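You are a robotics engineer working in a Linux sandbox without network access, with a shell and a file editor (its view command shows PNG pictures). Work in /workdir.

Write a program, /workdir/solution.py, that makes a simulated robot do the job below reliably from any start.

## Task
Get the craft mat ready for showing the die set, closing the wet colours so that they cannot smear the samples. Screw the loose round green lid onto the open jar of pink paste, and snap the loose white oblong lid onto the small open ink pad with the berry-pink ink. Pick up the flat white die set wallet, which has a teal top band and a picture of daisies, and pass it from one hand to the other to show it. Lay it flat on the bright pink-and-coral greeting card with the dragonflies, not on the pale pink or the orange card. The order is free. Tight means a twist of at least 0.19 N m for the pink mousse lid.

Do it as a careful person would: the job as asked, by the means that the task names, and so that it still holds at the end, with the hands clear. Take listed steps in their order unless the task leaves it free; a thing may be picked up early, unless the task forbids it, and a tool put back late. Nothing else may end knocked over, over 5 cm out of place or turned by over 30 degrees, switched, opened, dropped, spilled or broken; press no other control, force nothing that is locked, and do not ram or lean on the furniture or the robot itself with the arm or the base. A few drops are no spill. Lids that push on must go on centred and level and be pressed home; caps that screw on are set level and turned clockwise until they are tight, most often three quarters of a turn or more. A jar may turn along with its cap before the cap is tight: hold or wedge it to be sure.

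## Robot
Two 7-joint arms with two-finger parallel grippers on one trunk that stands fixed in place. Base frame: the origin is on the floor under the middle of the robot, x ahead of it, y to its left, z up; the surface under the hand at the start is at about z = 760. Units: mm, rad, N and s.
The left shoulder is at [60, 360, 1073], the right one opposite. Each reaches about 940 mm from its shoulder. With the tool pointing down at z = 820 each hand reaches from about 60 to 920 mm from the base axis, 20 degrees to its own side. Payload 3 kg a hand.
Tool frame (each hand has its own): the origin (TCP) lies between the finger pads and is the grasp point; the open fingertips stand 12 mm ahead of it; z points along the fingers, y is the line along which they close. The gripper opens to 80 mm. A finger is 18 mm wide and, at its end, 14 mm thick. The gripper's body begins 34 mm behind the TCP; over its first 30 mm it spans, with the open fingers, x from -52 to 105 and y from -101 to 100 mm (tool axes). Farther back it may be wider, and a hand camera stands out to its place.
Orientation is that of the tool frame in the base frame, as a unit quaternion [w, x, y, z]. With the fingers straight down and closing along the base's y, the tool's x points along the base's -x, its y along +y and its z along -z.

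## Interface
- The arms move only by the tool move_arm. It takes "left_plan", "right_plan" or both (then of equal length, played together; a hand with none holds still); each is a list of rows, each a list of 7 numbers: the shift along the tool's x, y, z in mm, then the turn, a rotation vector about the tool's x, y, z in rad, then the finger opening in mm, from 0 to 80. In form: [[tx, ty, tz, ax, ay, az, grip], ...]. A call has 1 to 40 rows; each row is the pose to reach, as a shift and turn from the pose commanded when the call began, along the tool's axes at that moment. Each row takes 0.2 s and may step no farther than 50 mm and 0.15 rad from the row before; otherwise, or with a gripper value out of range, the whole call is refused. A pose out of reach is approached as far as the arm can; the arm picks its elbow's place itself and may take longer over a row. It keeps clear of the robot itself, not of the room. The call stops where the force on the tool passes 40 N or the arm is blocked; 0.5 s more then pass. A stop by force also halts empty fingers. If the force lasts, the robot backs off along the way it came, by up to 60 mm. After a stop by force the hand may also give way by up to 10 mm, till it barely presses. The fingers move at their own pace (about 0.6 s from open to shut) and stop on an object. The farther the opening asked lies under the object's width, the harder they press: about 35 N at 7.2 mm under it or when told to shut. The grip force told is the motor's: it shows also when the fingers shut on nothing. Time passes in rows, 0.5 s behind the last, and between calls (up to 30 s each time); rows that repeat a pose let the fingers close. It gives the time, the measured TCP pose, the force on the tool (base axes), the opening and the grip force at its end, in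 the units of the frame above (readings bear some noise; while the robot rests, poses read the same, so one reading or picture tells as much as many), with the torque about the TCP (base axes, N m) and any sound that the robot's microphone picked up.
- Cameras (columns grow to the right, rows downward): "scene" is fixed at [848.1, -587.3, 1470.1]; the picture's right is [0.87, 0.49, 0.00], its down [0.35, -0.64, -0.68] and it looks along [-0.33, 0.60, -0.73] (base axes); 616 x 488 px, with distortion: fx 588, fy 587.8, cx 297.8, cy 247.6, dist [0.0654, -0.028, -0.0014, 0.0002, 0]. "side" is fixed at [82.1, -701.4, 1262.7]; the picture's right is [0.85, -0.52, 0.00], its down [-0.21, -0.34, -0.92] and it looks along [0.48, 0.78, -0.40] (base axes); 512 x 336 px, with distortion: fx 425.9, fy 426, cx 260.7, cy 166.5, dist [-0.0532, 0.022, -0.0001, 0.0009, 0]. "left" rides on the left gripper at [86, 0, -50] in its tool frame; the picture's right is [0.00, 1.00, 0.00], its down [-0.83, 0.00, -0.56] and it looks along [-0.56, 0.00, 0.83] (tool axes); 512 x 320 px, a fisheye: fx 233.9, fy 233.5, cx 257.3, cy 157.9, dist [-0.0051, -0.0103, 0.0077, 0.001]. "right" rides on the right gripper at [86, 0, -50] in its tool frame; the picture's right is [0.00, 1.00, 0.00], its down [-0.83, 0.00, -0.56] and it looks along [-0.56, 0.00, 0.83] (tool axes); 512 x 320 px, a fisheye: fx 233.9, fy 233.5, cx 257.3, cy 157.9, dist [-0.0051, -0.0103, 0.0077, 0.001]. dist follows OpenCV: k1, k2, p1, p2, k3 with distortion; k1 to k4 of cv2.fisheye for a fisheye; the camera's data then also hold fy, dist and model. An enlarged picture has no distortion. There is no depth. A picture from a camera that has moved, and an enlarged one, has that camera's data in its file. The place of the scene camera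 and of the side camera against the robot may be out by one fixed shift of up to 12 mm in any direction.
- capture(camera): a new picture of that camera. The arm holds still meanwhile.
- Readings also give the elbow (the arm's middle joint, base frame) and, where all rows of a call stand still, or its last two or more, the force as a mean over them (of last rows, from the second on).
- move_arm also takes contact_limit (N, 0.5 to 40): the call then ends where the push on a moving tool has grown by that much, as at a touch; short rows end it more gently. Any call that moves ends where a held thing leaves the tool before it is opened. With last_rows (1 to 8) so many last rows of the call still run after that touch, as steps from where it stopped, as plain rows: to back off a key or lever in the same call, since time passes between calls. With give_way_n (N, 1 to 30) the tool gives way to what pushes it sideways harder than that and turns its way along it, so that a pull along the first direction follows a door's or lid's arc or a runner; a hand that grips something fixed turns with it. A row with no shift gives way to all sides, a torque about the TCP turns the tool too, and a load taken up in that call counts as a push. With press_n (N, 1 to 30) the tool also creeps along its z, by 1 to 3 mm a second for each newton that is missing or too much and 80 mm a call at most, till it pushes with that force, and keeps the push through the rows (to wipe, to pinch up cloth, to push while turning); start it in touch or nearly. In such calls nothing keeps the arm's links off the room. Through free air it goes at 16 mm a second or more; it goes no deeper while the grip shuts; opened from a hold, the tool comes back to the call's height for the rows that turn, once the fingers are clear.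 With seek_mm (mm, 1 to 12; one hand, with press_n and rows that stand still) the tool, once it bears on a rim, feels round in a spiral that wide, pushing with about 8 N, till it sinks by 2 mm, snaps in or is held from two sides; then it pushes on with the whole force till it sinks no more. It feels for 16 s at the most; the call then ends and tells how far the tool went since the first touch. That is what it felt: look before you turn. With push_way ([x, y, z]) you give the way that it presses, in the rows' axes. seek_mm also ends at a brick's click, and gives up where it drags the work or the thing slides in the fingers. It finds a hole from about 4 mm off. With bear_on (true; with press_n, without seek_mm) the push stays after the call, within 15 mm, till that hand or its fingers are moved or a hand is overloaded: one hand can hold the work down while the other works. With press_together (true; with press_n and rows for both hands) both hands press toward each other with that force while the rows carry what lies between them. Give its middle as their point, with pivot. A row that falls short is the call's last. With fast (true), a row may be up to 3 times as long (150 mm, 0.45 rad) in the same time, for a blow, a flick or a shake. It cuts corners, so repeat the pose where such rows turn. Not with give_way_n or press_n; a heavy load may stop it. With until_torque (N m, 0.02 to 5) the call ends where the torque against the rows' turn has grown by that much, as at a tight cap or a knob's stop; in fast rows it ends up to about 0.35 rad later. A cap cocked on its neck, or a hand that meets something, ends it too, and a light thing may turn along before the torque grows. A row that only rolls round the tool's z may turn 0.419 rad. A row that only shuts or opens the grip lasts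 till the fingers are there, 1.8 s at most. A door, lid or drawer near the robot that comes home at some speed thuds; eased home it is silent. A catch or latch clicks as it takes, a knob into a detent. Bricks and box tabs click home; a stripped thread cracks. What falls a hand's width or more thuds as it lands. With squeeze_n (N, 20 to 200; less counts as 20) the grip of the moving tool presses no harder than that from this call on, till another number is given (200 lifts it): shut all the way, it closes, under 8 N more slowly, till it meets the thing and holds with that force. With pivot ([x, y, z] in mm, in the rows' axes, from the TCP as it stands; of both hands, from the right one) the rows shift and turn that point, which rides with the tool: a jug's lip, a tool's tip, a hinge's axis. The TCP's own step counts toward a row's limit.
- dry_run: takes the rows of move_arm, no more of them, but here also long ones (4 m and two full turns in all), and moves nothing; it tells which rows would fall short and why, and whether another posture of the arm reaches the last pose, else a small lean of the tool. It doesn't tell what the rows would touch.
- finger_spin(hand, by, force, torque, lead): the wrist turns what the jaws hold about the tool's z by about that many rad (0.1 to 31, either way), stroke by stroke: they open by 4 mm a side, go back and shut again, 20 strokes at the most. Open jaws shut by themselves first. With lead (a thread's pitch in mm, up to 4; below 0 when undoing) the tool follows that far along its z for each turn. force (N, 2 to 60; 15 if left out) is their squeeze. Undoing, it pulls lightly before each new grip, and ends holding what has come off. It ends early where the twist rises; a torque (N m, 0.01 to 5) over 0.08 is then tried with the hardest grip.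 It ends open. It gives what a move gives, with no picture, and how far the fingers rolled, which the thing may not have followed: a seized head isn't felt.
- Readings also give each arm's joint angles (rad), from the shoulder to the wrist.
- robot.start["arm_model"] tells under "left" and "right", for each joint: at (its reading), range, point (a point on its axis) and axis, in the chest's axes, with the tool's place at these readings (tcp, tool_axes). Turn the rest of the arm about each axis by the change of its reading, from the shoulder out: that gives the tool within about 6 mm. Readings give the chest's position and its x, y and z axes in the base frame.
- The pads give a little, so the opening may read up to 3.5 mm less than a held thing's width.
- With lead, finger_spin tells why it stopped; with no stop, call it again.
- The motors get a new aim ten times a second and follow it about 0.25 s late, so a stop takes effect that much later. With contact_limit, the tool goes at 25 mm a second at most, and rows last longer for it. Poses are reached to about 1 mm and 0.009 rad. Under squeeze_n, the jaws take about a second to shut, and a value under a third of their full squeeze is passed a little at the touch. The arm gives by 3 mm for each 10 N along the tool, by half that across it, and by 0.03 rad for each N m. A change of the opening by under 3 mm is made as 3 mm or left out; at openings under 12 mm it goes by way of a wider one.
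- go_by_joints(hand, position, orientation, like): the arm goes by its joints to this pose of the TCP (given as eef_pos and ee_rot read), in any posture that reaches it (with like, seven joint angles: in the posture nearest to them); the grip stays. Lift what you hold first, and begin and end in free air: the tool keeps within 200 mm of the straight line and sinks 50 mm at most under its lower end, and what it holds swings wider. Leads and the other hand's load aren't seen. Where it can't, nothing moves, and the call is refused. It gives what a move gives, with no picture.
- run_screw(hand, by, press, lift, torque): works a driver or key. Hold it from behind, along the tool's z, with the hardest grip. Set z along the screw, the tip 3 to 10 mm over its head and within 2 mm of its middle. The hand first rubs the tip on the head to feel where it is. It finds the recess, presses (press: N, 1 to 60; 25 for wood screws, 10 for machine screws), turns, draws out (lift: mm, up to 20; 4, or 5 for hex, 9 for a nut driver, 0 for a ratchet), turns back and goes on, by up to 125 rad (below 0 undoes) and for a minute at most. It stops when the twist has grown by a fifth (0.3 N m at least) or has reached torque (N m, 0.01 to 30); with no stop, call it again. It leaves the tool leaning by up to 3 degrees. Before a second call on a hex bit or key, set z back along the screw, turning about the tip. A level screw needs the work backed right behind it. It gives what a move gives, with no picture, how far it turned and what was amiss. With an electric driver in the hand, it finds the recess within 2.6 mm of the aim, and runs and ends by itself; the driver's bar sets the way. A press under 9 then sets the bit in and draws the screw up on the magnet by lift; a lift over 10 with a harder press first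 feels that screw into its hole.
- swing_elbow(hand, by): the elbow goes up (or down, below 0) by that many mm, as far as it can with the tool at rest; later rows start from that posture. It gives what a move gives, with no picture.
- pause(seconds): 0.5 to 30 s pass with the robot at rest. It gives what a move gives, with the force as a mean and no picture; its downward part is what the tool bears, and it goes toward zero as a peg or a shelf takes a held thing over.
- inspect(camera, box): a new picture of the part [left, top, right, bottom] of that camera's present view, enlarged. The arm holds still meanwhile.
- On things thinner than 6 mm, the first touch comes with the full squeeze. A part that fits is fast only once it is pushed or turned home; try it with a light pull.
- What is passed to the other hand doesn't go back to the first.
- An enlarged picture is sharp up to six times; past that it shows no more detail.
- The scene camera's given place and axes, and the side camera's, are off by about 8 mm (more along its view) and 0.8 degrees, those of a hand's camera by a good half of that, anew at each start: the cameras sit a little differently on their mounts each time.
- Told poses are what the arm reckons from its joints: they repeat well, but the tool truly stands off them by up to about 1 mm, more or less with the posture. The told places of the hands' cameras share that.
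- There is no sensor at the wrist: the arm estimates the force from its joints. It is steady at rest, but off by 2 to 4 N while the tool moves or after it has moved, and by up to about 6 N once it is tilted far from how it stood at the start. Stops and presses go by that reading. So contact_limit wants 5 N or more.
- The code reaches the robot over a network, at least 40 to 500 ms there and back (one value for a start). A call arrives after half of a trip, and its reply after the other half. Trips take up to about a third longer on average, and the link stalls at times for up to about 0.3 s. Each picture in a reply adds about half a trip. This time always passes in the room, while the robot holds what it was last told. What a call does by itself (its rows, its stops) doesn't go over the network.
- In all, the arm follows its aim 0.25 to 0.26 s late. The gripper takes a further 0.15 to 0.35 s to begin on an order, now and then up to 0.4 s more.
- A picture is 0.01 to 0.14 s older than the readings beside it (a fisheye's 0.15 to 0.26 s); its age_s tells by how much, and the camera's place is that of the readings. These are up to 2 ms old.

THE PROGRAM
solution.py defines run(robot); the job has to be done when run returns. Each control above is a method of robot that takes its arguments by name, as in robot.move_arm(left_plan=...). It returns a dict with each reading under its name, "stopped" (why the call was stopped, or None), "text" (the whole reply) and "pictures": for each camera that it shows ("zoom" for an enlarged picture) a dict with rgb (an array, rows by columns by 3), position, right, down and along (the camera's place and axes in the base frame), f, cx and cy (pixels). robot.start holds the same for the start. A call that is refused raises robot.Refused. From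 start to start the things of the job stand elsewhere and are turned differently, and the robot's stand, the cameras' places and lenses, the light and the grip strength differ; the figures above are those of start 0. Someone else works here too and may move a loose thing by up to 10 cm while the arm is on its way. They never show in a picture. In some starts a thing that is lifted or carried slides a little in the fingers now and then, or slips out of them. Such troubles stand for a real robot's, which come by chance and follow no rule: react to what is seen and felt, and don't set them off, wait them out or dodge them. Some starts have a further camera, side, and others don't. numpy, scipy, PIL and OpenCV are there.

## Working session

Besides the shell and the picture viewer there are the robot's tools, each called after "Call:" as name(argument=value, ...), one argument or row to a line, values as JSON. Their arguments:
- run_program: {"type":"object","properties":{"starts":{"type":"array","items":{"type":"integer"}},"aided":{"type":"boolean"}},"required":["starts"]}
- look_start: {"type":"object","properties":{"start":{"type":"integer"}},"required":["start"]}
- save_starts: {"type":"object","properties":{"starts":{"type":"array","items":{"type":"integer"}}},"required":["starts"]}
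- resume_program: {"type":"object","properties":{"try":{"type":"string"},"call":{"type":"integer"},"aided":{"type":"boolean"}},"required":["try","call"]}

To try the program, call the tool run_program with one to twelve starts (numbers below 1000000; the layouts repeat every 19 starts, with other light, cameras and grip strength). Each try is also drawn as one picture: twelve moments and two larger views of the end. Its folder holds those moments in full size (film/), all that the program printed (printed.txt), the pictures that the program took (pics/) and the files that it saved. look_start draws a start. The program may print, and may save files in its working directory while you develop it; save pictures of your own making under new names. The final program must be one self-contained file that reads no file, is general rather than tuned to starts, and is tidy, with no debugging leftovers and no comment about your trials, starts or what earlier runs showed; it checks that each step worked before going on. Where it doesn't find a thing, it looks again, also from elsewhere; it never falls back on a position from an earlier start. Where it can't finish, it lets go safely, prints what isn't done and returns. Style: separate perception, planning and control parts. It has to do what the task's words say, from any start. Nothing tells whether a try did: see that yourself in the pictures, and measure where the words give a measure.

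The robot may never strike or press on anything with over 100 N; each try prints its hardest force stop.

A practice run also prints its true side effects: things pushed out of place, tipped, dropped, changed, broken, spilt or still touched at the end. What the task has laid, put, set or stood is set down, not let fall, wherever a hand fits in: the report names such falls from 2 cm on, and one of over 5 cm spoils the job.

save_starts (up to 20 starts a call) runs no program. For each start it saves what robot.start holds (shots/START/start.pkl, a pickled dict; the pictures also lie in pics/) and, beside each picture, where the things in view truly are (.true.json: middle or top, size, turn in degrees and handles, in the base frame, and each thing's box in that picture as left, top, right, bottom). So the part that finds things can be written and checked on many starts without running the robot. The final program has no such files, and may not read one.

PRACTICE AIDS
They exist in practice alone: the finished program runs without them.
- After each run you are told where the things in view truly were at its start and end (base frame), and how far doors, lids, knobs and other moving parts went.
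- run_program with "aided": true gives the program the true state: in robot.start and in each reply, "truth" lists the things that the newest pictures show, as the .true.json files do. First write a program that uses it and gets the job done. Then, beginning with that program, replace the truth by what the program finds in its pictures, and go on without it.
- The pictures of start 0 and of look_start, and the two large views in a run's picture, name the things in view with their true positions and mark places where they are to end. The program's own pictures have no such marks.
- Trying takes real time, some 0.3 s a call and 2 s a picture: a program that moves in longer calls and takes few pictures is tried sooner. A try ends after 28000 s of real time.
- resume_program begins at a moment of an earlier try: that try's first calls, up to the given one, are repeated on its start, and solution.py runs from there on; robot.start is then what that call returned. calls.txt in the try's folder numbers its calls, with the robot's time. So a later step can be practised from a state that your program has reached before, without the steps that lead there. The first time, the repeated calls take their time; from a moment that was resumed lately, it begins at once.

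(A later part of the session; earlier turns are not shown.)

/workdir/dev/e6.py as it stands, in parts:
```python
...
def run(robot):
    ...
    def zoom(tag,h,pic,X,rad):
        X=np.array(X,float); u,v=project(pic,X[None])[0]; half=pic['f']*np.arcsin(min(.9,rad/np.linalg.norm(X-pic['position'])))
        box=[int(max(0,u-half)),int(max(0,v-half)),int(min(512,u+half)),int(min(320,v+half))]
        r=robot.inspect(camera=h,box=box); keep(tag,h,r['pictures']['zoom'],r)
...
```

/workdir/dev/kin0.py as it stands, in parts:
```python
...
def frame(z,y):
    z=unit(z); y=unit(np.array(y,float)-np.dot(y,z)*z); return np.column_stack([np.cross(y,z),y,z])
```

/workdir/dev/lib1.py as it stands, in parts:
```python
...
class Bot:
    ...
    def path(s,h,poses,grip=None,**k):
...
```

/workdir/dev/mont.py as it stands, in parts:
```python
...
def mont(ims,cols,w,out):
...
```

View /workdir/pics/v.png

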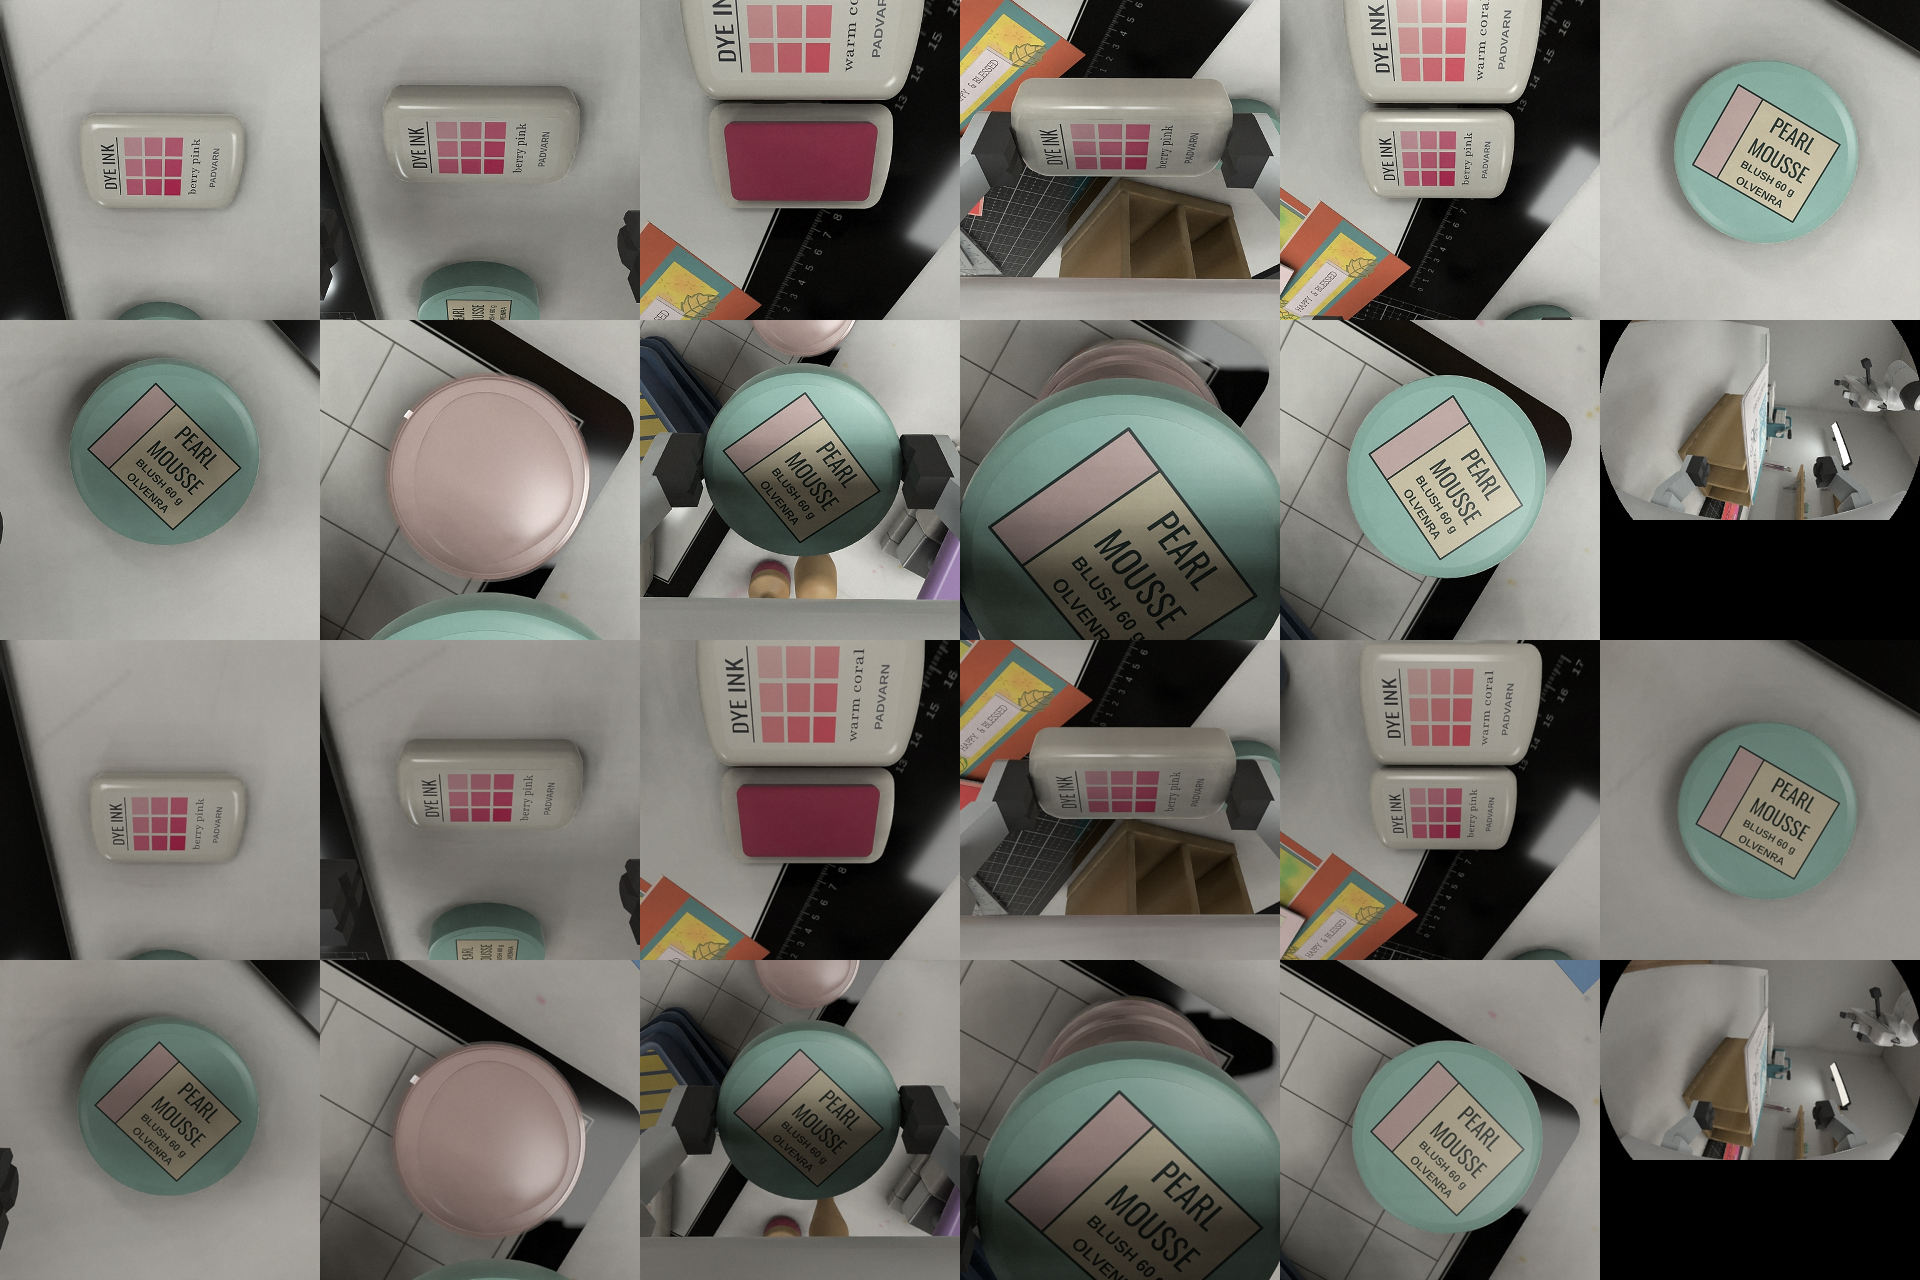

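```bash
cd /workdir; mkdir -p src; cat > src/a_geometry.py <<'E'
import itertools
from dataclasses import dataclass

import cv2
import numpy as np
from scipy import ndimage
from scipy.optimize import least_squares
from scipy.spatial.transform import Rotation

# ======================================================================================
# Geometry (mm and rad; poses are in the base frame unless said otherwise)
# ======================================================================================

UP = np.array([0.0, 0.0, 1.0])
TABLE_Z = 760.0
rad = np.radians


def unit(vector):
    return np.asarray(vector, float) / np.linalg.norm(vector)


def turn(vector):
    """Rotation matrix of a rotation vector."""
    return Rotation.from_rotvec(vector).as_matrix()


def turn_vector(matrix):
    return Rotation.from_matrix(matrix).as_rotvec()


def heading(angle):
    return np.array([np.cos(angle), np.sin(angle), 0.0])


def axes_from(z, y):
    """Axes with this z, and with y as near to the given one as can be."""
    z = unit(z)
    y = unit(y - np.dot(y, z) * z)
    return np.column_stack([np.cross(y, z), y, z])


def leaning(azimuth, lean):
    """Tool axes pointing down, with the camera towards azimuth and the fingers leant that way."""
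    out = heading(azimuth)
    return axes_from(out * np.sin(lean) - UP * np.cos(lean), np.cross(out, UP))


@dataclass
class Pose:
    p: np.ndarray
    R: np.ndarray

    @staticmethod
    def level(x, y, z, yaw):
        return Pose(np.array([x, y, z], float), turn(yaw * UP))

    def __matmul__(self, other):
        return Pose(self.apply(other.p), self.R @ other.R)

    def apply(self, points):
        return np.asarray(points, float) @ self.R.T + self.p

    def inverse(self):
        return Pose(-self.R.T @ self.p, self.R.T)

    def shifted(self, shift):
        return Pose(self.p + shift, self.R)

    def raised(self, height):
        return self.shifted(height * UP)

    def changed(self, change):
        """Shifted by change[:3] and turned by change[3:], both in its own axes."""
        return self @ Pose(change[:3], turn(change[3:]))

    @property
    def yaw(self):
        return np.arctan2(self.R[1, 0], self.R[0, 0])

    @property
    def tilt(self):
        return np.arccos(np.clip(self.R[2, 2], -1, 1))


# The hand camera in the tool frame; its axes are the picture's right, down and along.
CAMERA = Pose(np.array([86.0, 0.0, -50.0]), axes_from([-0.561, 0.0, 0.828], np.array([-1.0, 0.0, 0.0])))
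E
cat > dev/pv.py <<'E'
class View:
    """A picture of a hand camera, plain (fisheye) or enlarged (pinhole)."""

    def __init__(self, picture, opening, mount=np.zeros(6), cast=np.ones(3)):
        self.picture = picture
        self.opening = opening
        self.told = Pose(np.array(picture["position"], float), axes_from(picture["along"], np.array(picture["down"])))
        self.camera = self.told.changed(mount)
        self.rgb = picture["rgb"].astype(np.float32) / np.float32(cast)
        self.focal = np.array([picture["f"], picture.get("fy", picture["f"])])
        self.centre = np.array([picture["cx"], picture["cy"]])
        self.fisheye = picture.get("dist") if picture.get("model") == "fisheye" else None

    def project(self, points):
        local = self.camera.inverse().apply(points)
        if self.fisheye is None:
            return local[..., :2] / np.maximum(local[..., 2:], 1e-3) * self.focal + self.centre
        radius = np.linalg.norm(local[..., :2], axis=-1, keepdims=True) + 1e-9
        angle = np.arctan2(radius, local[..., 2:])
        angle = angle * np.polyval([*self.fisheye[::-1], 1.0], angle ** 2)
        return local[..., :2] / radius * angle * self.focal + self.centre

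    def unobstructed(self, points):
        """Which points lie in the lens's field and not behind the hand's own fingers or body."""
        local = self.camera.inverse().apply(points)
        free = local[..., 2] > np.cos(rad(60)) * np.linalg.norm(local, axis=-1)
        ray = local @ CAMERA.R.T
        for face in (12.0, -12.0):
            share = (face - CAMERA.p[0]) / np.minimum(ray[..., 0], -1e-6)
            aside = np.abs(share * ray[..., 1]) - self.opening / 2
            ahead = CAMERA.p[2] + share * ray[..., 2]
            free &= (share > 1) | ~((ahead < -20) | ((ahead < 19) & (aside > -6) & (aside < 45)))
        return free

    def sample(self, image, points):
        """The image's values at a 2D array of points in the room, and where they are valid."""
        pixels = self.project(points).astype(np.float32)
        inside = np.all((pixels >= 1) & (pixels <= np.array(image.shape[1::-1]) - 2), axis=-1)
        return cv2.remap(image, pixels, None, cv2.INTER_LINEAR), inside & self.unobstructed(points)


def plane_points(frame, half, step):
    """A grid in the frame's xy plane: columns go along its x, rows along its y."""
    x, y = (np.arange(-h, h + step / 2, step) for h in np.broadcast_to(half, 2))
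    return frame.apply(np.stack([*np.meshgrid(x, y), np.zeros((len(y), len(x)))], axis=-1))


def match_features(views):
    """Pairs of points on the table's plane where two views see the same feature."""
    grid = plane_points(Pose.level(600, 0, TABLE_Z + 6, 0), (400, 520), 1.0)
    sift = cv2.SIFT_create(1500, contrastThreshold=0.015)
    found = []
    for view in views:
        grey, valid = view.sample(view.rgb[..., 1].copy(), grid)
        valid &= np.linalg.norm(grid - view.camera.p, axis=-1) < 560
        grey = np.clip(grey * 200 / np.percentile(grey[valid], 90), 0, 255).astype(np.uint8)
        keys, marks = sift.detectAndCompute(grey, ndimage.binary_erosion(valid, iterations=8).astype(np.uint8))
        found.append((np.array([[*key.pt, 0.0] for key in keys]) + grid[0, 0], marks))
    pairs = []
    for (i, (a, marks_a)), (j, (b, marks_b)) in itertools.combinations(enumerate(found), 2):
        near = (np.linalg.norm(a[:, None] - b[None], axis=-1) < 60).astype(np.uint8)
        matches = cv2.BFMatcher().knnMatch(marks_a, marks_b, k=2, mask=near)
        good = [m[0] for m in matches if len(m) == 2 and m[0].distance < 0.7 * m[1].distance]
        if len(good) >= 8:
            pairs.append((i, j, a[[m.queryIdx for m in good]], b[[m.trainIdx for m in good]]))
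    return pairs


def calibrate_mount(views):
    """How the camera truly sits on its mount: the change that makes the views' rays meet."""
    rays = [(i, j, views[i].told.inverse().apply(a), views[j].told.inverse().apply(b))
            for i, j, a, b in match_features(views)]

    def misses(change):
        mount, slack = change[:6], change[6:].reshape(-1, 6)
        cameras = [view.told.changed(mount + own) for view, own in zip(views, slack)]
        gaps = []
        for i, j, a, b in rays:
            across = np.cross(a @ cameras[i].R.T, b @ cameras[j].R.T)
            gaps.append(across @ (cameras[j].p - cameras[i].p) / np.linalg.norm(across, axis=1))
        return np.concatenate(gaps)

    spread = np.concatenate([np.repeat([4.0, 0.008], 3), np.tile(np.repeat(SLACK, 3), len(views))])
    scaled = np.zeros(len(spread))
    for noise in (4.0, 1.5, 0.6, 0.4):
        weight = 1 / np.sqrt(1 + (misses(scaled * spread) / noise) ** 2) / max(noise, 1.0)
        scaled = least_squares(lambda x: np.concatenate([misses(x * spread) * weight, x]), scaled, method="lm").x
    m=misses(scaled*spread); print('   pairs',len(rays),'n',len(m),'med',np.median(abs(m)).round(2),'slack',np.sqrt(((scaled*spread)[6:].reshape(-1,2,3)**2).mean((0,2))*[1,1e6]))
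    return (scaled * spread)[:6]
SLACK=[0.4,0.0007]
E
cat > dev/data.py <<'E'
import pickle,glob,time
np.set_printoptions(precision=2,suppress=True,linewidth=200)
RUNS=sorted(f.split('/')[-2] for f in glob.glob('/workdir/runs/00[78]_*/data.pkl'))
def load(run): return pickle.load(open(f'/workdir/runs/{run}/data.pkl','rb'))
def get(D,tag,hand=None): return [d for d in D if d['tag']==tag and hand in (None,d['hand'])]
def tru(d): return {t['name']:t for t in (d.get('truth') or [])}
def alltruth(D):
    T={}
    for d in get(D,'survey'): T.update(tru(d))
    return T
def save(ims,cols,w):
    import sys; sys.path.insert(0,'/workdir/dev'); from mont import mont
    mont([np.ascontiguousarray(np.clip(i if i.ndim==3 else np.dstack([i]*3),0,255).astype(np.uint8)[...,::-1]) for i in ims],cols,w,'/workdir/pics/v.png')
E
cat > dev/c1.py <<'E'
M={}
for run in RUNS:
    D=load(run)
    for h in ('right','left'):
        V=[View(d['pic'],80) for d in get(D,'survey',h)]
        t=time.time(); m=calibrate_mount(V); M[run,h]=m
        print(run,h,m[:3],np.degrees(m[3:]),round(time.time()-t,1))
pickle.dump(M,open('/workdir/dev/mounts.pkl','wb'))
print(V[0].told.inverse().apply(get(D,'survey','left')[0]['pose'][0]), CAMERA.inverse().p)
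ims=[]
for run in RUNS:
    D=load(run)
    for h in ('right','left'):
        d=get(D,'survey',h)[2]; v=View(d['pic'],80,M[run,h]); tool=v.told@CAMERA.inverse()
        g=plane_points(tool@Pose(np.array([9,0,-10.]),axes_from([1,0,0],np.array([0,0,-1.]))),(70,30),0.25)
        im,ok=v.sample(v.rgb,g); im[:,[120,440]]=[255,0,0]; im[[32],:]=[255,0,0]; ims.append(im)
save(ims,3,561)
E
cat src/a_geometry.py dev/pv.py dev/data.py dev/c1.py > /tmp/x.py; python3 /tmp/x.py
```

```text
   pairs 15 n 1188 med 0.74 slack [0.17 0.21]
007_start20 right [0.42 4.39 1.05] [ 0.11 -0.2  -0.45] 2.2
   pairs 10 n 963 med 0.59 slack [0.13 0.26]
007_start20 left [3.23 3.6  4.55] [0.38 0.34 0.12] 1.7
   pairs 15 n 983 med 0.62 slack [0.15 0.14]
007_start34 right [-1.6  -1.44 -2.7 ] [ 0.27  0.13 -0.11] 2.0
   pairs 10 n 746 med 0.96 slack [0.13 0.18]
007_start34 left [ 2.86  2.05 10.65] [0.12 0.11 0.31] 1.7
   pairs 15 n 1297 med 0.81 slack [0.21 0.29]
008_start38 right [ 4.21 -1.78  1.05] [ 0.26 -0.24 -0.02] 2.2
   pairs 10 n 1362 med 0.36 slack [0.1  0.19]
008_start38 left [ 6.44 -2.82  6.44] [0.32 0.42 0.37] 1.8
   pairs 15 n 1349 med 0.85 slack [0.15 0.19]
008_start41 right [ 2.14  0.45 -2.42] [-0.17  0.35  0.21] 2.1
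   pairs 10 n 1395 med 0.4 slack [0.08 0.23]
008_start41 left [ 3.93  1.55 -1.26] [-0.05  0.   -0.04] 1.8
   pairs 15 n 1216 med 1.0 slack [0.09 0.16]
008_start46 right [6.15 2.2  0.2 ] [ 0.12  0.43 -0.05] 2.0
   pairs 10 n 1087 med 0.65 slack [0.17 0.26]
008_start46 left [0.43 3.71 2.36] [ 0.18 -0.08  0.49] 1.7
   pairs 15 n 1216 med 0.62 slack [0.11 0.22]
008_start55 right [2.1  3.42 4.46] [ 0.05 -0.24 -0.15] 2.1
   pairs 10 n 1203 med 0.57 slack [0.19 0.29]
008_start55 left [0.64 3.91 3.49] [-0.09  0.22  0.25] 1.7
[ 0.5  42.54 90.36] [ 0.   43.15 89.63]
```

View /workdir/pics/v.png

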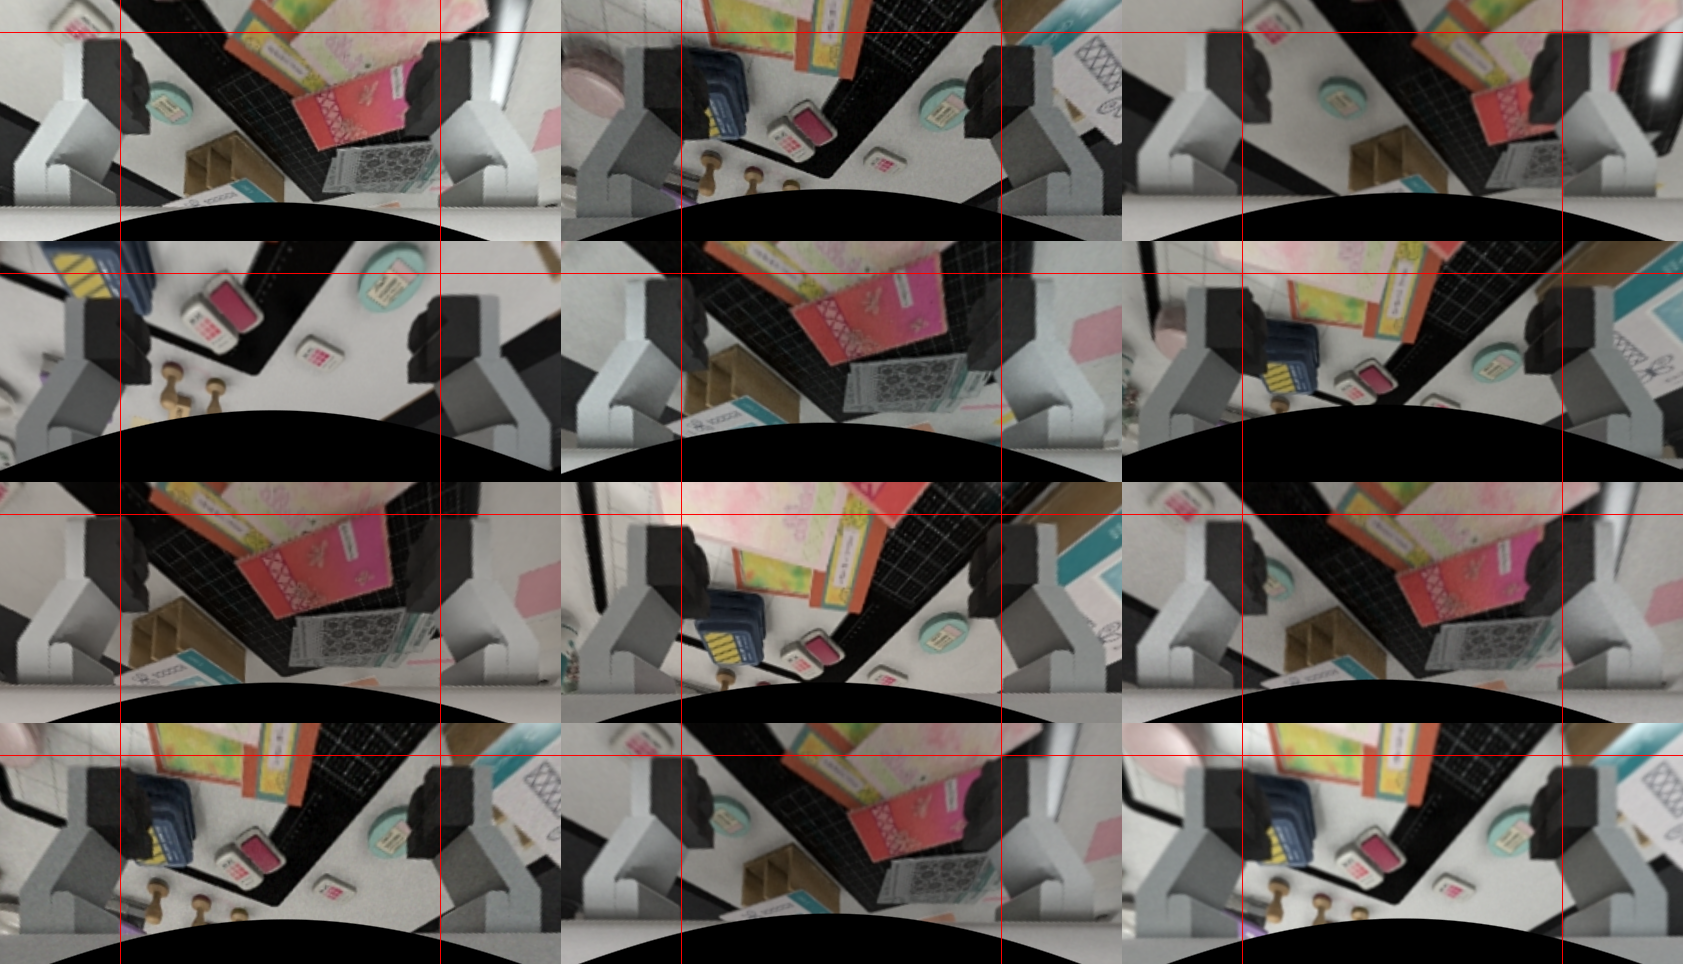

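```bash
cd /workdir; cat > dev/c2.py <<'E'
D=load('007_start34'); V=[View(d['pic'],80) for d in get(D,'survey','left')]
M=pickle.load(open('/workdir/dev/mounts.pkl','rb'))
P=match_features(V)
for d in get(D,'survey','left'):
    v=View(d['pic'],80); print(Pose(*d['pose']).inverse().apply(v.told.p), d['pic']['age_s'])
for i,j,a,b in P:
    d=a-b; print(i,j,len(a),np.median(d,0)[:2],np.percentile(np.linalg.norm(d-np.median(d,0),axis=1),[25,50,75,90]))
grid = plane_points(Pose.level(700, 150, TABLE_Z + 6, 0), (300, 300), 1.0)
ims=[]
for v in V:
    im,ok=v.sample(v.rgb,grid); im[~ok]*=.3; ims.append(im)
im=ims[1].copy()
for i,j,a,b in P:
    if (i,j)==(1,2):
        for p,q in zip(a,b): cv2.line(im,tuple((p-grid[0,0])[:2].astype(int)),tuple((q-grid[0,0])[:2].astype(int)),(0,255,0),1)
save(ims+[im],3,560)
E
cat src/a_geometry.py dev/pv.py dev/data.py dev/c2.py > /tmp/x.py; python3 /tmp/x.py
```

```text
[ 86.7   -0.68 -50.7 ] 0.231
[ 85.88  -0.48 -50.42] 0.216
[ 86.16  -0.53 -50.83] 0.218
[ 86.62  -0.13 -50.83] 0.241
[ 86.89  -0.55 -50.14] 0.245
0 1 32 [7.56 2.73] [ 4.96 26.04 48.02 55.4 ]
0 2 19 [ 9.56 -9.34] [ 4.97  7.07 40.29 56.94]
0 3 64 [ 32.14 -13.56] [23.64 34.28 38.52 59.62]
0 4 139 [ 23.74 -16.52] [ 0.39  0.69 19.62 36.46]
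1 2 114 [ 2.9 -9.4] [ 2.57  3.55 15.32 47.44]
1 3 79 [-12.52  -2.69] [ 2.6   3.72 39.96 50.22]
1 4 19 [-14.38 -23.07] [22.77 36.79 57.23 77.9 ]
2 3 103 [-14.04   7.66] [ 2.27  4.15 27.51 40.04]
2 4 31 [-14.24   7.67] [18.47 34.85 42.02 65.65]
3 4 146 [-28.99  31.34] [ 1.17  2.26 25.39 49.13]
```

View /workdir/pics/v.png

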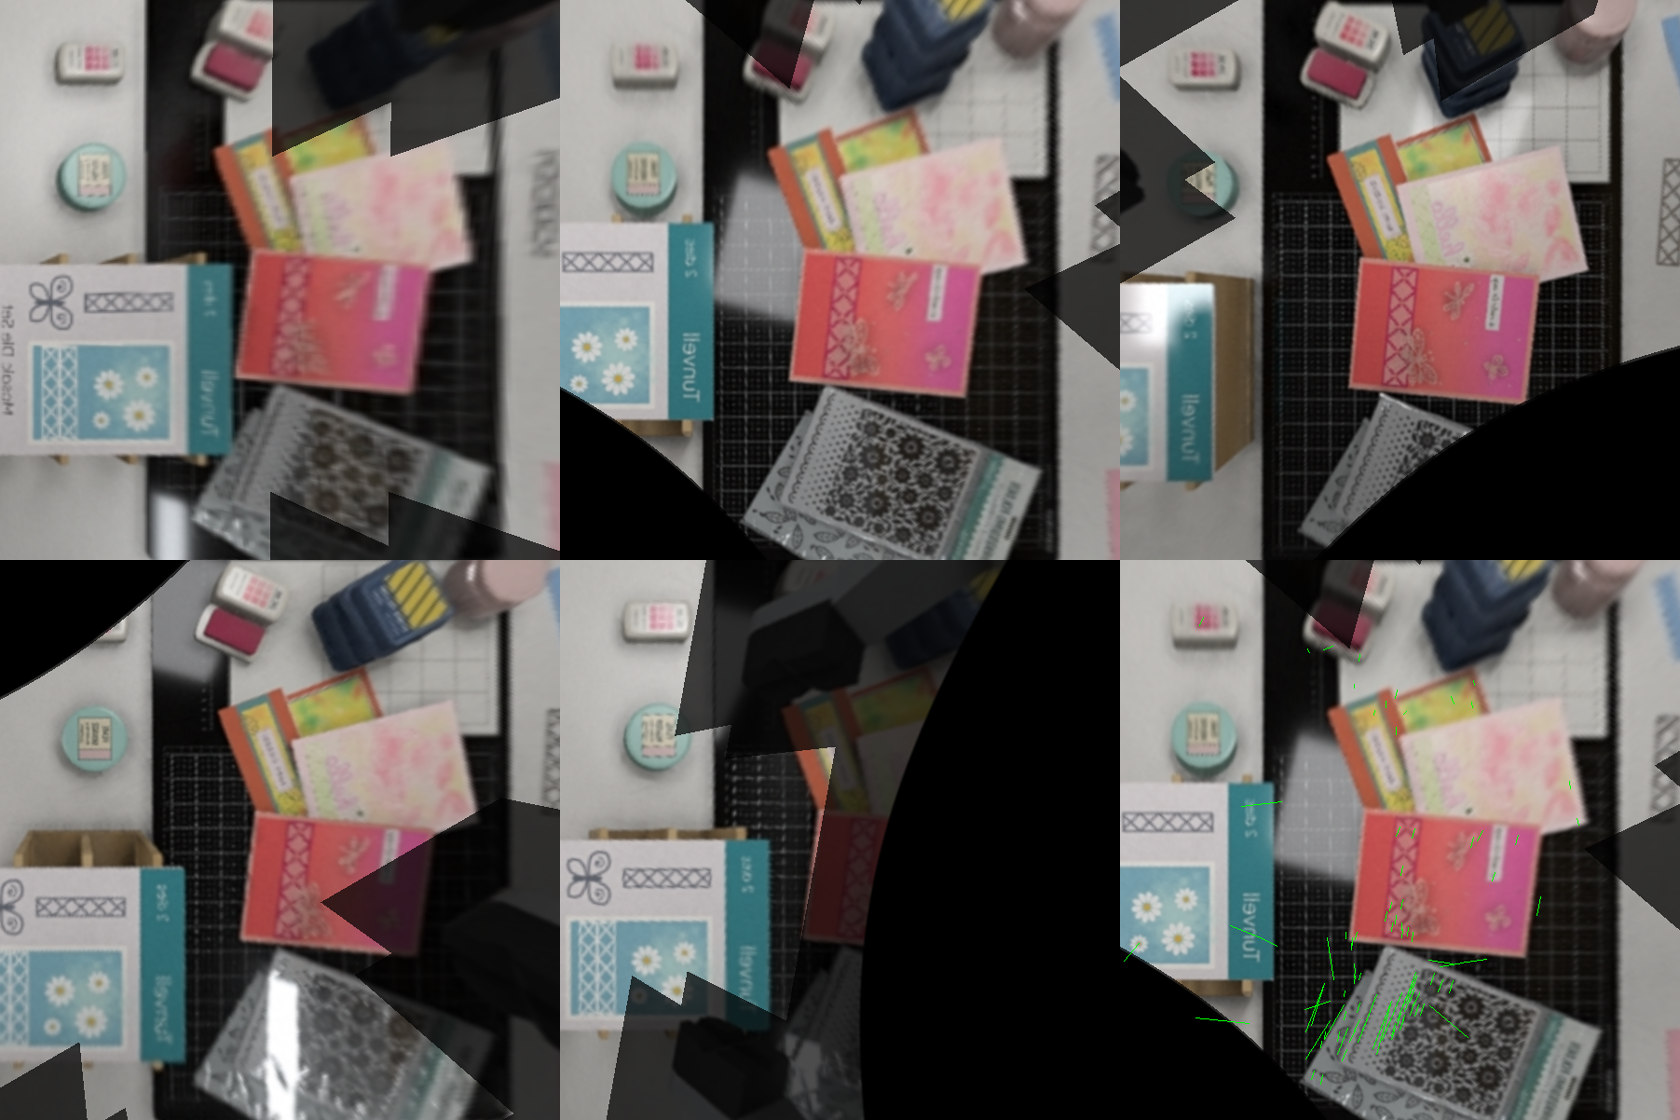

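```bash
cd /workdir; python3 - <<'E'
s=open('dev/pv.py').read()
i=s.index('def match_features')
s=s[:i]+'''def match_features(views):
    """For pairs of views, the points of the table's plane behind which both see the same feature."""
    grid = plane_points(Pose.level(600, 0, TABLE_Z + 6, 0), (400, 520), 1.0)
    sift = cv2.SIFT_create(2500, contrastThreshold=0.012)
    found = []
    for view in views:
        grey, valid = view.sample(view.rgb[..., 1].copy(), grid)
        valid &= np.linalg.norm(grid - view.camera.p, axis=-1) < 600
        grey = np.clip(grey * 200 / np.percentile(grey[valid], 90), 0, 255).astype(np.uint8)
        keys = sift.detect(grey, ndimage.binary_erosion(valid, iterations=8).astype(np.uint8))
        upright = {key.pt: cv2.KeyPoint(*key.pt, key.size, 0, key.response, key.octave) for key in keys}
        keys, marks = sift.compute(grey, list(upright.values()))
        found.append((np.array([[*key.pt, 0.0] for key in keys]) + grid[0, 0], marks))
    pairs = []
    for (i, (a, marks_a)), (j, (b, marks_b)) in itertools.combinations(enumerate(found), 2):
        matches = cv2.BFMatcher().knnMatch(marks_a, marks_b, k=2)
        good = [best for best, second in matches if best.distance < RATIO * second.distance]
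        if len(good) >= 8:
            pairs.append((i, j, a[[m.queryIdx for m in good]], b[[m.trainIdx for m in good]]))
    return pairs


def calibrate_mount(views):
    """How the camera truly sits on its mount: the change that makes the views' rays meet."""
    rays = [(i, j, views[i].told.inverse().apply(a), views[j].told.inverse().apply(b))
            for i, j, a, b in match_features(views)]

    def misses(change):
        """By how many mrad each pair of rays misses the plane through both cameras."""
        cameras = [view.told.changed(change[:6] + own) for view, own in zip(views, change[6:].reshape(-1, 6))]
        angles = []
        for i, j, a, b in rays:
            base = unit(cameras[j].p - cameras[i].p)
            a, b = a @ cameras[i].R.T, b @ cameras[j].R.T
            a, b = (r / np.linalg.norm(r, axis=1, keepdims=True) for r in (a, b))
            angles.append(np.cross(a, b) @ base / np.sqrt(2 - (a @ base) ** 2 - (b @ base) ** 2))
        return 1000 * np.concatenate(angles)

    spread = np.concatenate([np.repeat([4.0, 0.008], 3), np.tile(np.repeat(SLACK, 3), len(views))])
    scaled = np.zeros(len(spread))
    for noise in (30, 15, 8, 4, 2, 2):
        weight = 1 / (1 + (misses(scaled * spread) / noise) ** 2) / noise * GAIN
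        scaled = least_squares(lambda x: np.concatenate([misses(x * spread) * weight, x]), scaled, method="lm").x
    m=misses(scaled*spread); print('   pairs',len(rays),'n',len(m),'med',np.median(abs(m)).round(2),np.mean(abs(m)<2).round(2),'slack',np.sqrt(((scaled*spread)[6:].reshape(-1,2,3)**2).mean((0,2))*[1,1e6]),end=' ')
    return (scaled * spread)[:6]
SLACK=[0.4,0.0007]; RATIO=0.7; GAIN=1.5
'''
open('dev/pv.py','w').write(s)
E
sed -i 's/np.array(\[86.0, 0.0, -50.0\])/np.array([86.3, 0.0, -50.4])/' src/a_geometry.py
cat src/a_geometry.py dev/pv.py dev/data.py dev/c1.py > /tmp/x.py; python3 /tmp/x.py
```

```text
   pairs 15 n 1601 med 0.94 0.68 slack [0.17 0.33] 007_start20 right [ 0.47  4.69 -0.06] [ 0.1 -0.2 -0.4] 2.8
   pairs 10 n 1807 med 0.76 0.73 slack [0.16 0.66] 007_start20 left [3.54 3.07 4.95] [0.3  0.3  0.03] 2.1
   pairs 15 n 1221 med 0.92 0.7 slack [0.14 0.27] 007_start34 right [-2.37 -1.11 -3.31] [ 0.3   0.24 -0.06] 2.5
   pairs 10 n 1501 med 0.76 0.71 slack [0.27 0.58] 007_start34 left [ 3.99 -0.05 13.13] [-0.04 -0.01  0.08] 2.1
   pairs 15 n 1822 med 1.27 0.6 slack [0.24 0.43] 008_start38 right [ 4.58 -1.72  1.12] [ 0.28 -0.28 -0.03] 2.8
   pairs 10 n 2221 med 0.6 0.79 slack [0.18 0.55] 008_start38 left [ 6.62 -2.9   5.67] [0.32 0.44 0.42] 2.2
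   pairs 15 n 1848 med 1.11 0.62 slack [0.16 0.21] 008_start41 right [ 2.08  0.66 -3.16] [-0.17  0.4   0.25] 2.8
   pairs 10 n 2302 med 0.66 0.78 slack [0.09 0.52] 008_start41 left [ 5.05  1.98 -1.83] [-0.03 -0.16 -0.03] 2.2
   pairs 15 n 1428 med 1.04 0.65 slack [0.14 0.21] 008_start46 right [ 6.27  2.58 -0.55] [0.13 0.47 0.01] 2.7
   pairs 10 n 1868 med 0.74 0.76 slack [0.21 1.01] 008_start46 left [1.6  2.92 1.58] [-0.01 -0.26  0.7 ] 2.2
   pairs 15 n 1560 med 0.97 0.68 slack [0.14 0.45] 008_start55 right [2.37 2.68 3.18] [-0.11 -0.28 -0.09] 2.7
   pairs 10 n 1860 med 0.68 0.78 slack [0.36 0.63] 008_start55 left [1.21 3.98 2.86] [-0.14  0.11  0.21] 2.2
[ 0.5  42.54 90.36] [ 0.   43.18 90.13]
```

View /workdir/pics/v.png

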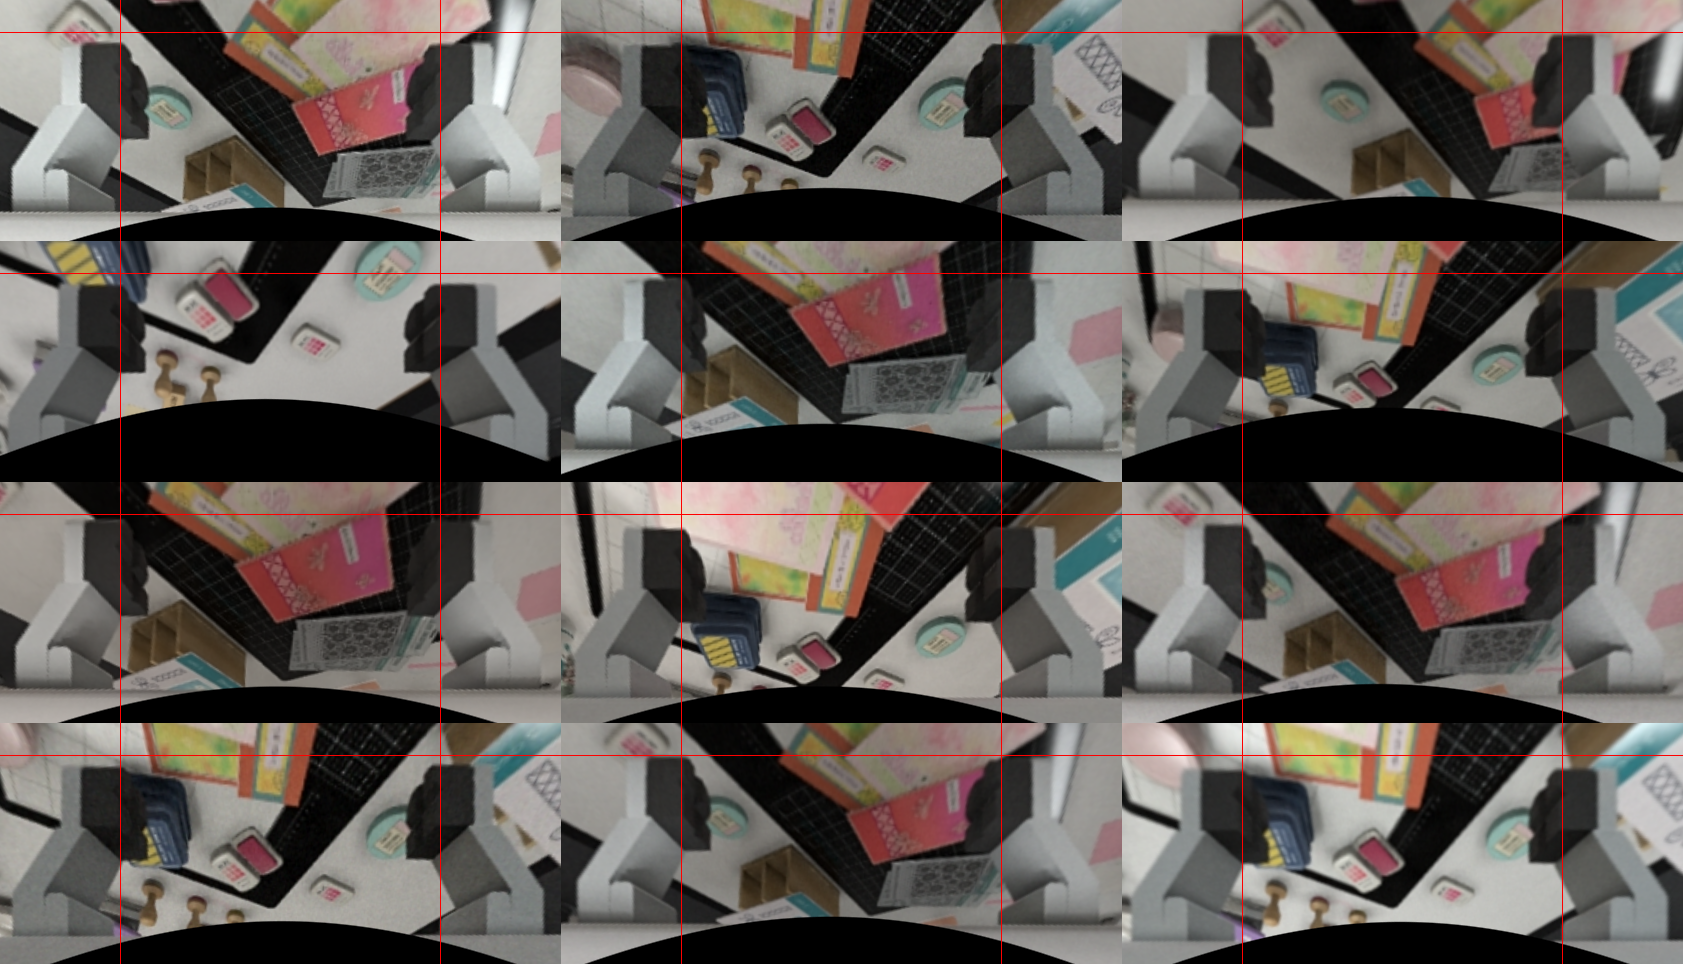

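```bash
cd /workdir; cat > dev/c3.py <<'E'
M=pickle.load(open('/workdir/dev/mounts.pkl','rb'))
ims=[]
for run,h in [(RUNS[0],'right'),(RUNS[3],'left')]:
    D=load(run); S=get(D,'survey',h)
    v=View(S[0]['pic'],80,M[run,h]); tool=v.told@CAMERA.inverse()
    comp=np.max([d['pic']['rgb'] for d in S],0).astype(np.float32)
    g=plane_points(tool@Pose(np.array([9,50,-10.]),axes_from([1,0,0],np.array([0,0,1.]))),(25,30),0.1)
    im,ok=v.sample(comp,g); im[:,50::100]=[255,0,0]; im[::100,:]=[255,0,0]; ims.append(im)
D=load(RUNS[0]); d=get(D,'lid_held')[0]; v=View(d['pic'],80,M[RUNS[0],'right']); tool=v.told@CAMERA.inverse()
g=plane_points(tool@Pose(np.array([9,50-(80-d['width'])/2,-10.]),axes_from([1,0,0],np.array([0,0,1.]))),(25,30),0.1)
im,ok=v.sample(v.rgb*1.8,g); im[:,50::100]=[255,0,0]; im[::100,:]=[255,0,0]; ims.append(im)
save(ims,3,501)
E
cat src/a_geometry.py dev/pv.py dev/data.py dev/c3.py > /tmp/x.py; python3 /tmp/x.py
```

```text
(no output)
```

View /workdir/pics/v.png

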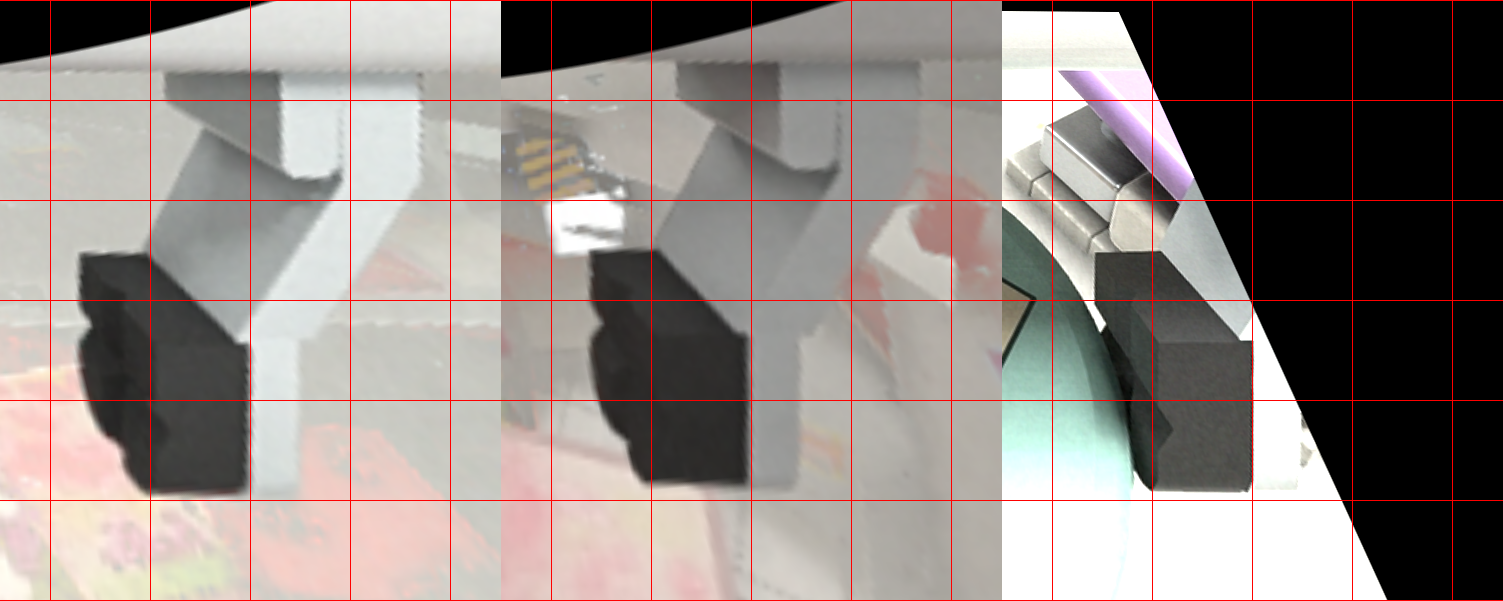

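```bash
cd /workdir; python3 - <<'E'
s=open('dev/pv.py').read()
s=s.replace('def calibrate_mount(views):','''def finger_marks(views):
    """The middles of the two black finger pads, as the told camera sees them in its own frame."""
    view = views[0]
    brightest = np.max([other.rgb[..., 1] for other in views], axis=0)
    marks = []
    for side in (-1, 1):
        face = Pose(FINGER_MARK * [1, side, 1], axes_from([1, 0, 0], UP))
        grid = plane_points(view.told @ CAMERA.inverse() @ face, 24, 0.2)
        grey, _ = view.sample(brightest, grid)
        black, light = np.percentile(grey, [6, 35])
        labels, _ = ndimage.label(ndimage.binary_opening(grey < black + 0.45 * (light - black), iterations=10))
        pad = labels == np.bincount(labels[60:-60, 60:-60].ravel())[1:].argmax() + 1
        marks.append(view.told.inverse().apply(grid[pad].mean(axis=0)))
    return np.array(marks)


def calibrate_mount(views):''')
s=s.replace('''    spread = np.concatenate(''','''    marks = finger_marks(views)
    pads = CAMERA.inverse().apply([FINGER_MARK * [1, side, 1] for side in (-1, 1)])

    def finger_misses(change):
        seen = (pads - change[:3]) @ turn(change[3:6])
        return (seen[:, :2] - marks[:, :2] * seen[:, 2:] / marks[:, 2:]).ravel() / FW

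    spread = np.concatenate(''')
s=s.replace("misses(x * spread) * weight, x]","misses(x * spread) * weight, finger_misses(x * spread), x]")
s+="FINGER_MARK=np.array([0,45.5,0.]); FW=0.15\n"
open('dev/pv.py','w').write(s)
E
cat > dev/c4.py <<'E'
M=pickle.load(open('/workdir/dev/mounts.pkl','rb'))
A=[]
for run in RUNS:
    D=load(run)
    for h in ('right','left'):
        V=[View(d['pic'],80) for d in get(D,'survey',h)]
        mk=finger_marks(V); cam=CAMERA.changed(M[run,h]); r=mk@cam.R.T; P=cam.p+r*(-cam.p[0]/r[:,:1])
        r=mk@CAMERA.R.T; Q=CAMERA.p+r*(-CAMERA.p[0]/r[:,:1])
        A.append([P[:,1].mean(),(P[1,1]-P[0,1])/2,P[:,2].mean(),P[1,2]-P[0,2]]); print(run,h,np.array(A[-1]),[d['width'] for d in get(D,'survey',h)][:3])
A=np.array(A); print(A[::2].mean(0),A[::2].std(0),A[1::2].mean(0),A[1::2].std(0))
E
cat src/a_geometry.py dev/pv.py dev/data.py dev/c4.py > /tmp/x.py; python3 /tmp/x.py
```

```text
007_start20 right [ 0.73 45.57  4.16 -0.19] [80.0, 80.0, 80.0]
007_start20 left [ 0.76 45.84  4.37 -2.35] [80.0, 80.0, 80.0]
007_start34 right [ 0.51 44.77  6.27  0.03] [79.9, 79.9, 79.9]
007_start34 left [ 0.46 46.65  4.03 -1.33] [79.9, 79.9, 79.9]
008_start38 right [ 0.46 45.35  4.82  0.12] [79.9, 79.9, 79.9]
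008_start38 left [ 0.35 45.77  3.1  -1.7 ] [79.9, 79.9, 79.9]
008_start41 right [ 0.39 45.14  4.9   0.2 ] [80.1, 80.1, 80.1]
008_start41 left [ 0.38 45.66  4.17 -2.32] [80.1, 80.1, 80.1]
008_start46 right [ 0.57 45.35  3.95  0.18] [80.2, 80.2, 80.2]
008_start46 left [ 0.57 45.79  5.21 -2.73] [80.2, 80.2, 80.2]
008_start55 right [ 0.48 44.93  6.23  0.33] [80.0, 80.0, 80.0]
008_start55 left [ 0.56 46.31  4.13 -2.35] [80.0, 80.0, 80.0]
[ 0.52 45.19  5.05  0.11] [0.11 0.27 0.91 0.16] [ 0.51 46.    4.17 -2.13] [0.14 0.36 0.62 0.47]
```

```bash
cd /workdir; cat > dev/c5.py <<'E'
for h in ('right','left'):
    A=[]
    for run in RUNS:
        for d in load(run)[1:]:
            if d['hand']==h:
                v=View(d['pic'],80); c=Pose(*d['pose']).inverse()@v.told; A.append([*c.p,*(1000*turn_vector(CAMERA.R.T@c.R))])
    print(h,np.mean(A,0),np.std(A,0))
ims=[]
for run in RUNS[:3]:
    D=load(run); V=[View(d['pic'],80) for d in get(D,'survey','left')]; view=V[0]
    brightest = np.max([other.rgb[..., 1] for other in V], axis=0)
    for side in (-1,1):
        face = Pose(FINGER_MARK * [1, side, 1], axes_from([1, 0, 0], UP))
        grid = plane_points(view.told @ CAMERA.inverse() @ face, 24, 0.2)
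        ims.append(view.sample(brightest, grid)[0])
save(ims,6,240)
E
cat src/a_geometry.py dev/pv.py dev/data.py dev/c5.py > /tmp/x.py; python3 /tmp/x.py
```

```text
right [ 86.08   0.12 -49.4   -2.28   0.16   0.42] [0.59 0.55 0.42 1.87 1.31 1.38]
left [ 86.22   0.02 -50.89  -1.55  -0.03  -0.07] [0.53 0.54 0.31 1.65 1.5  1.46]
```

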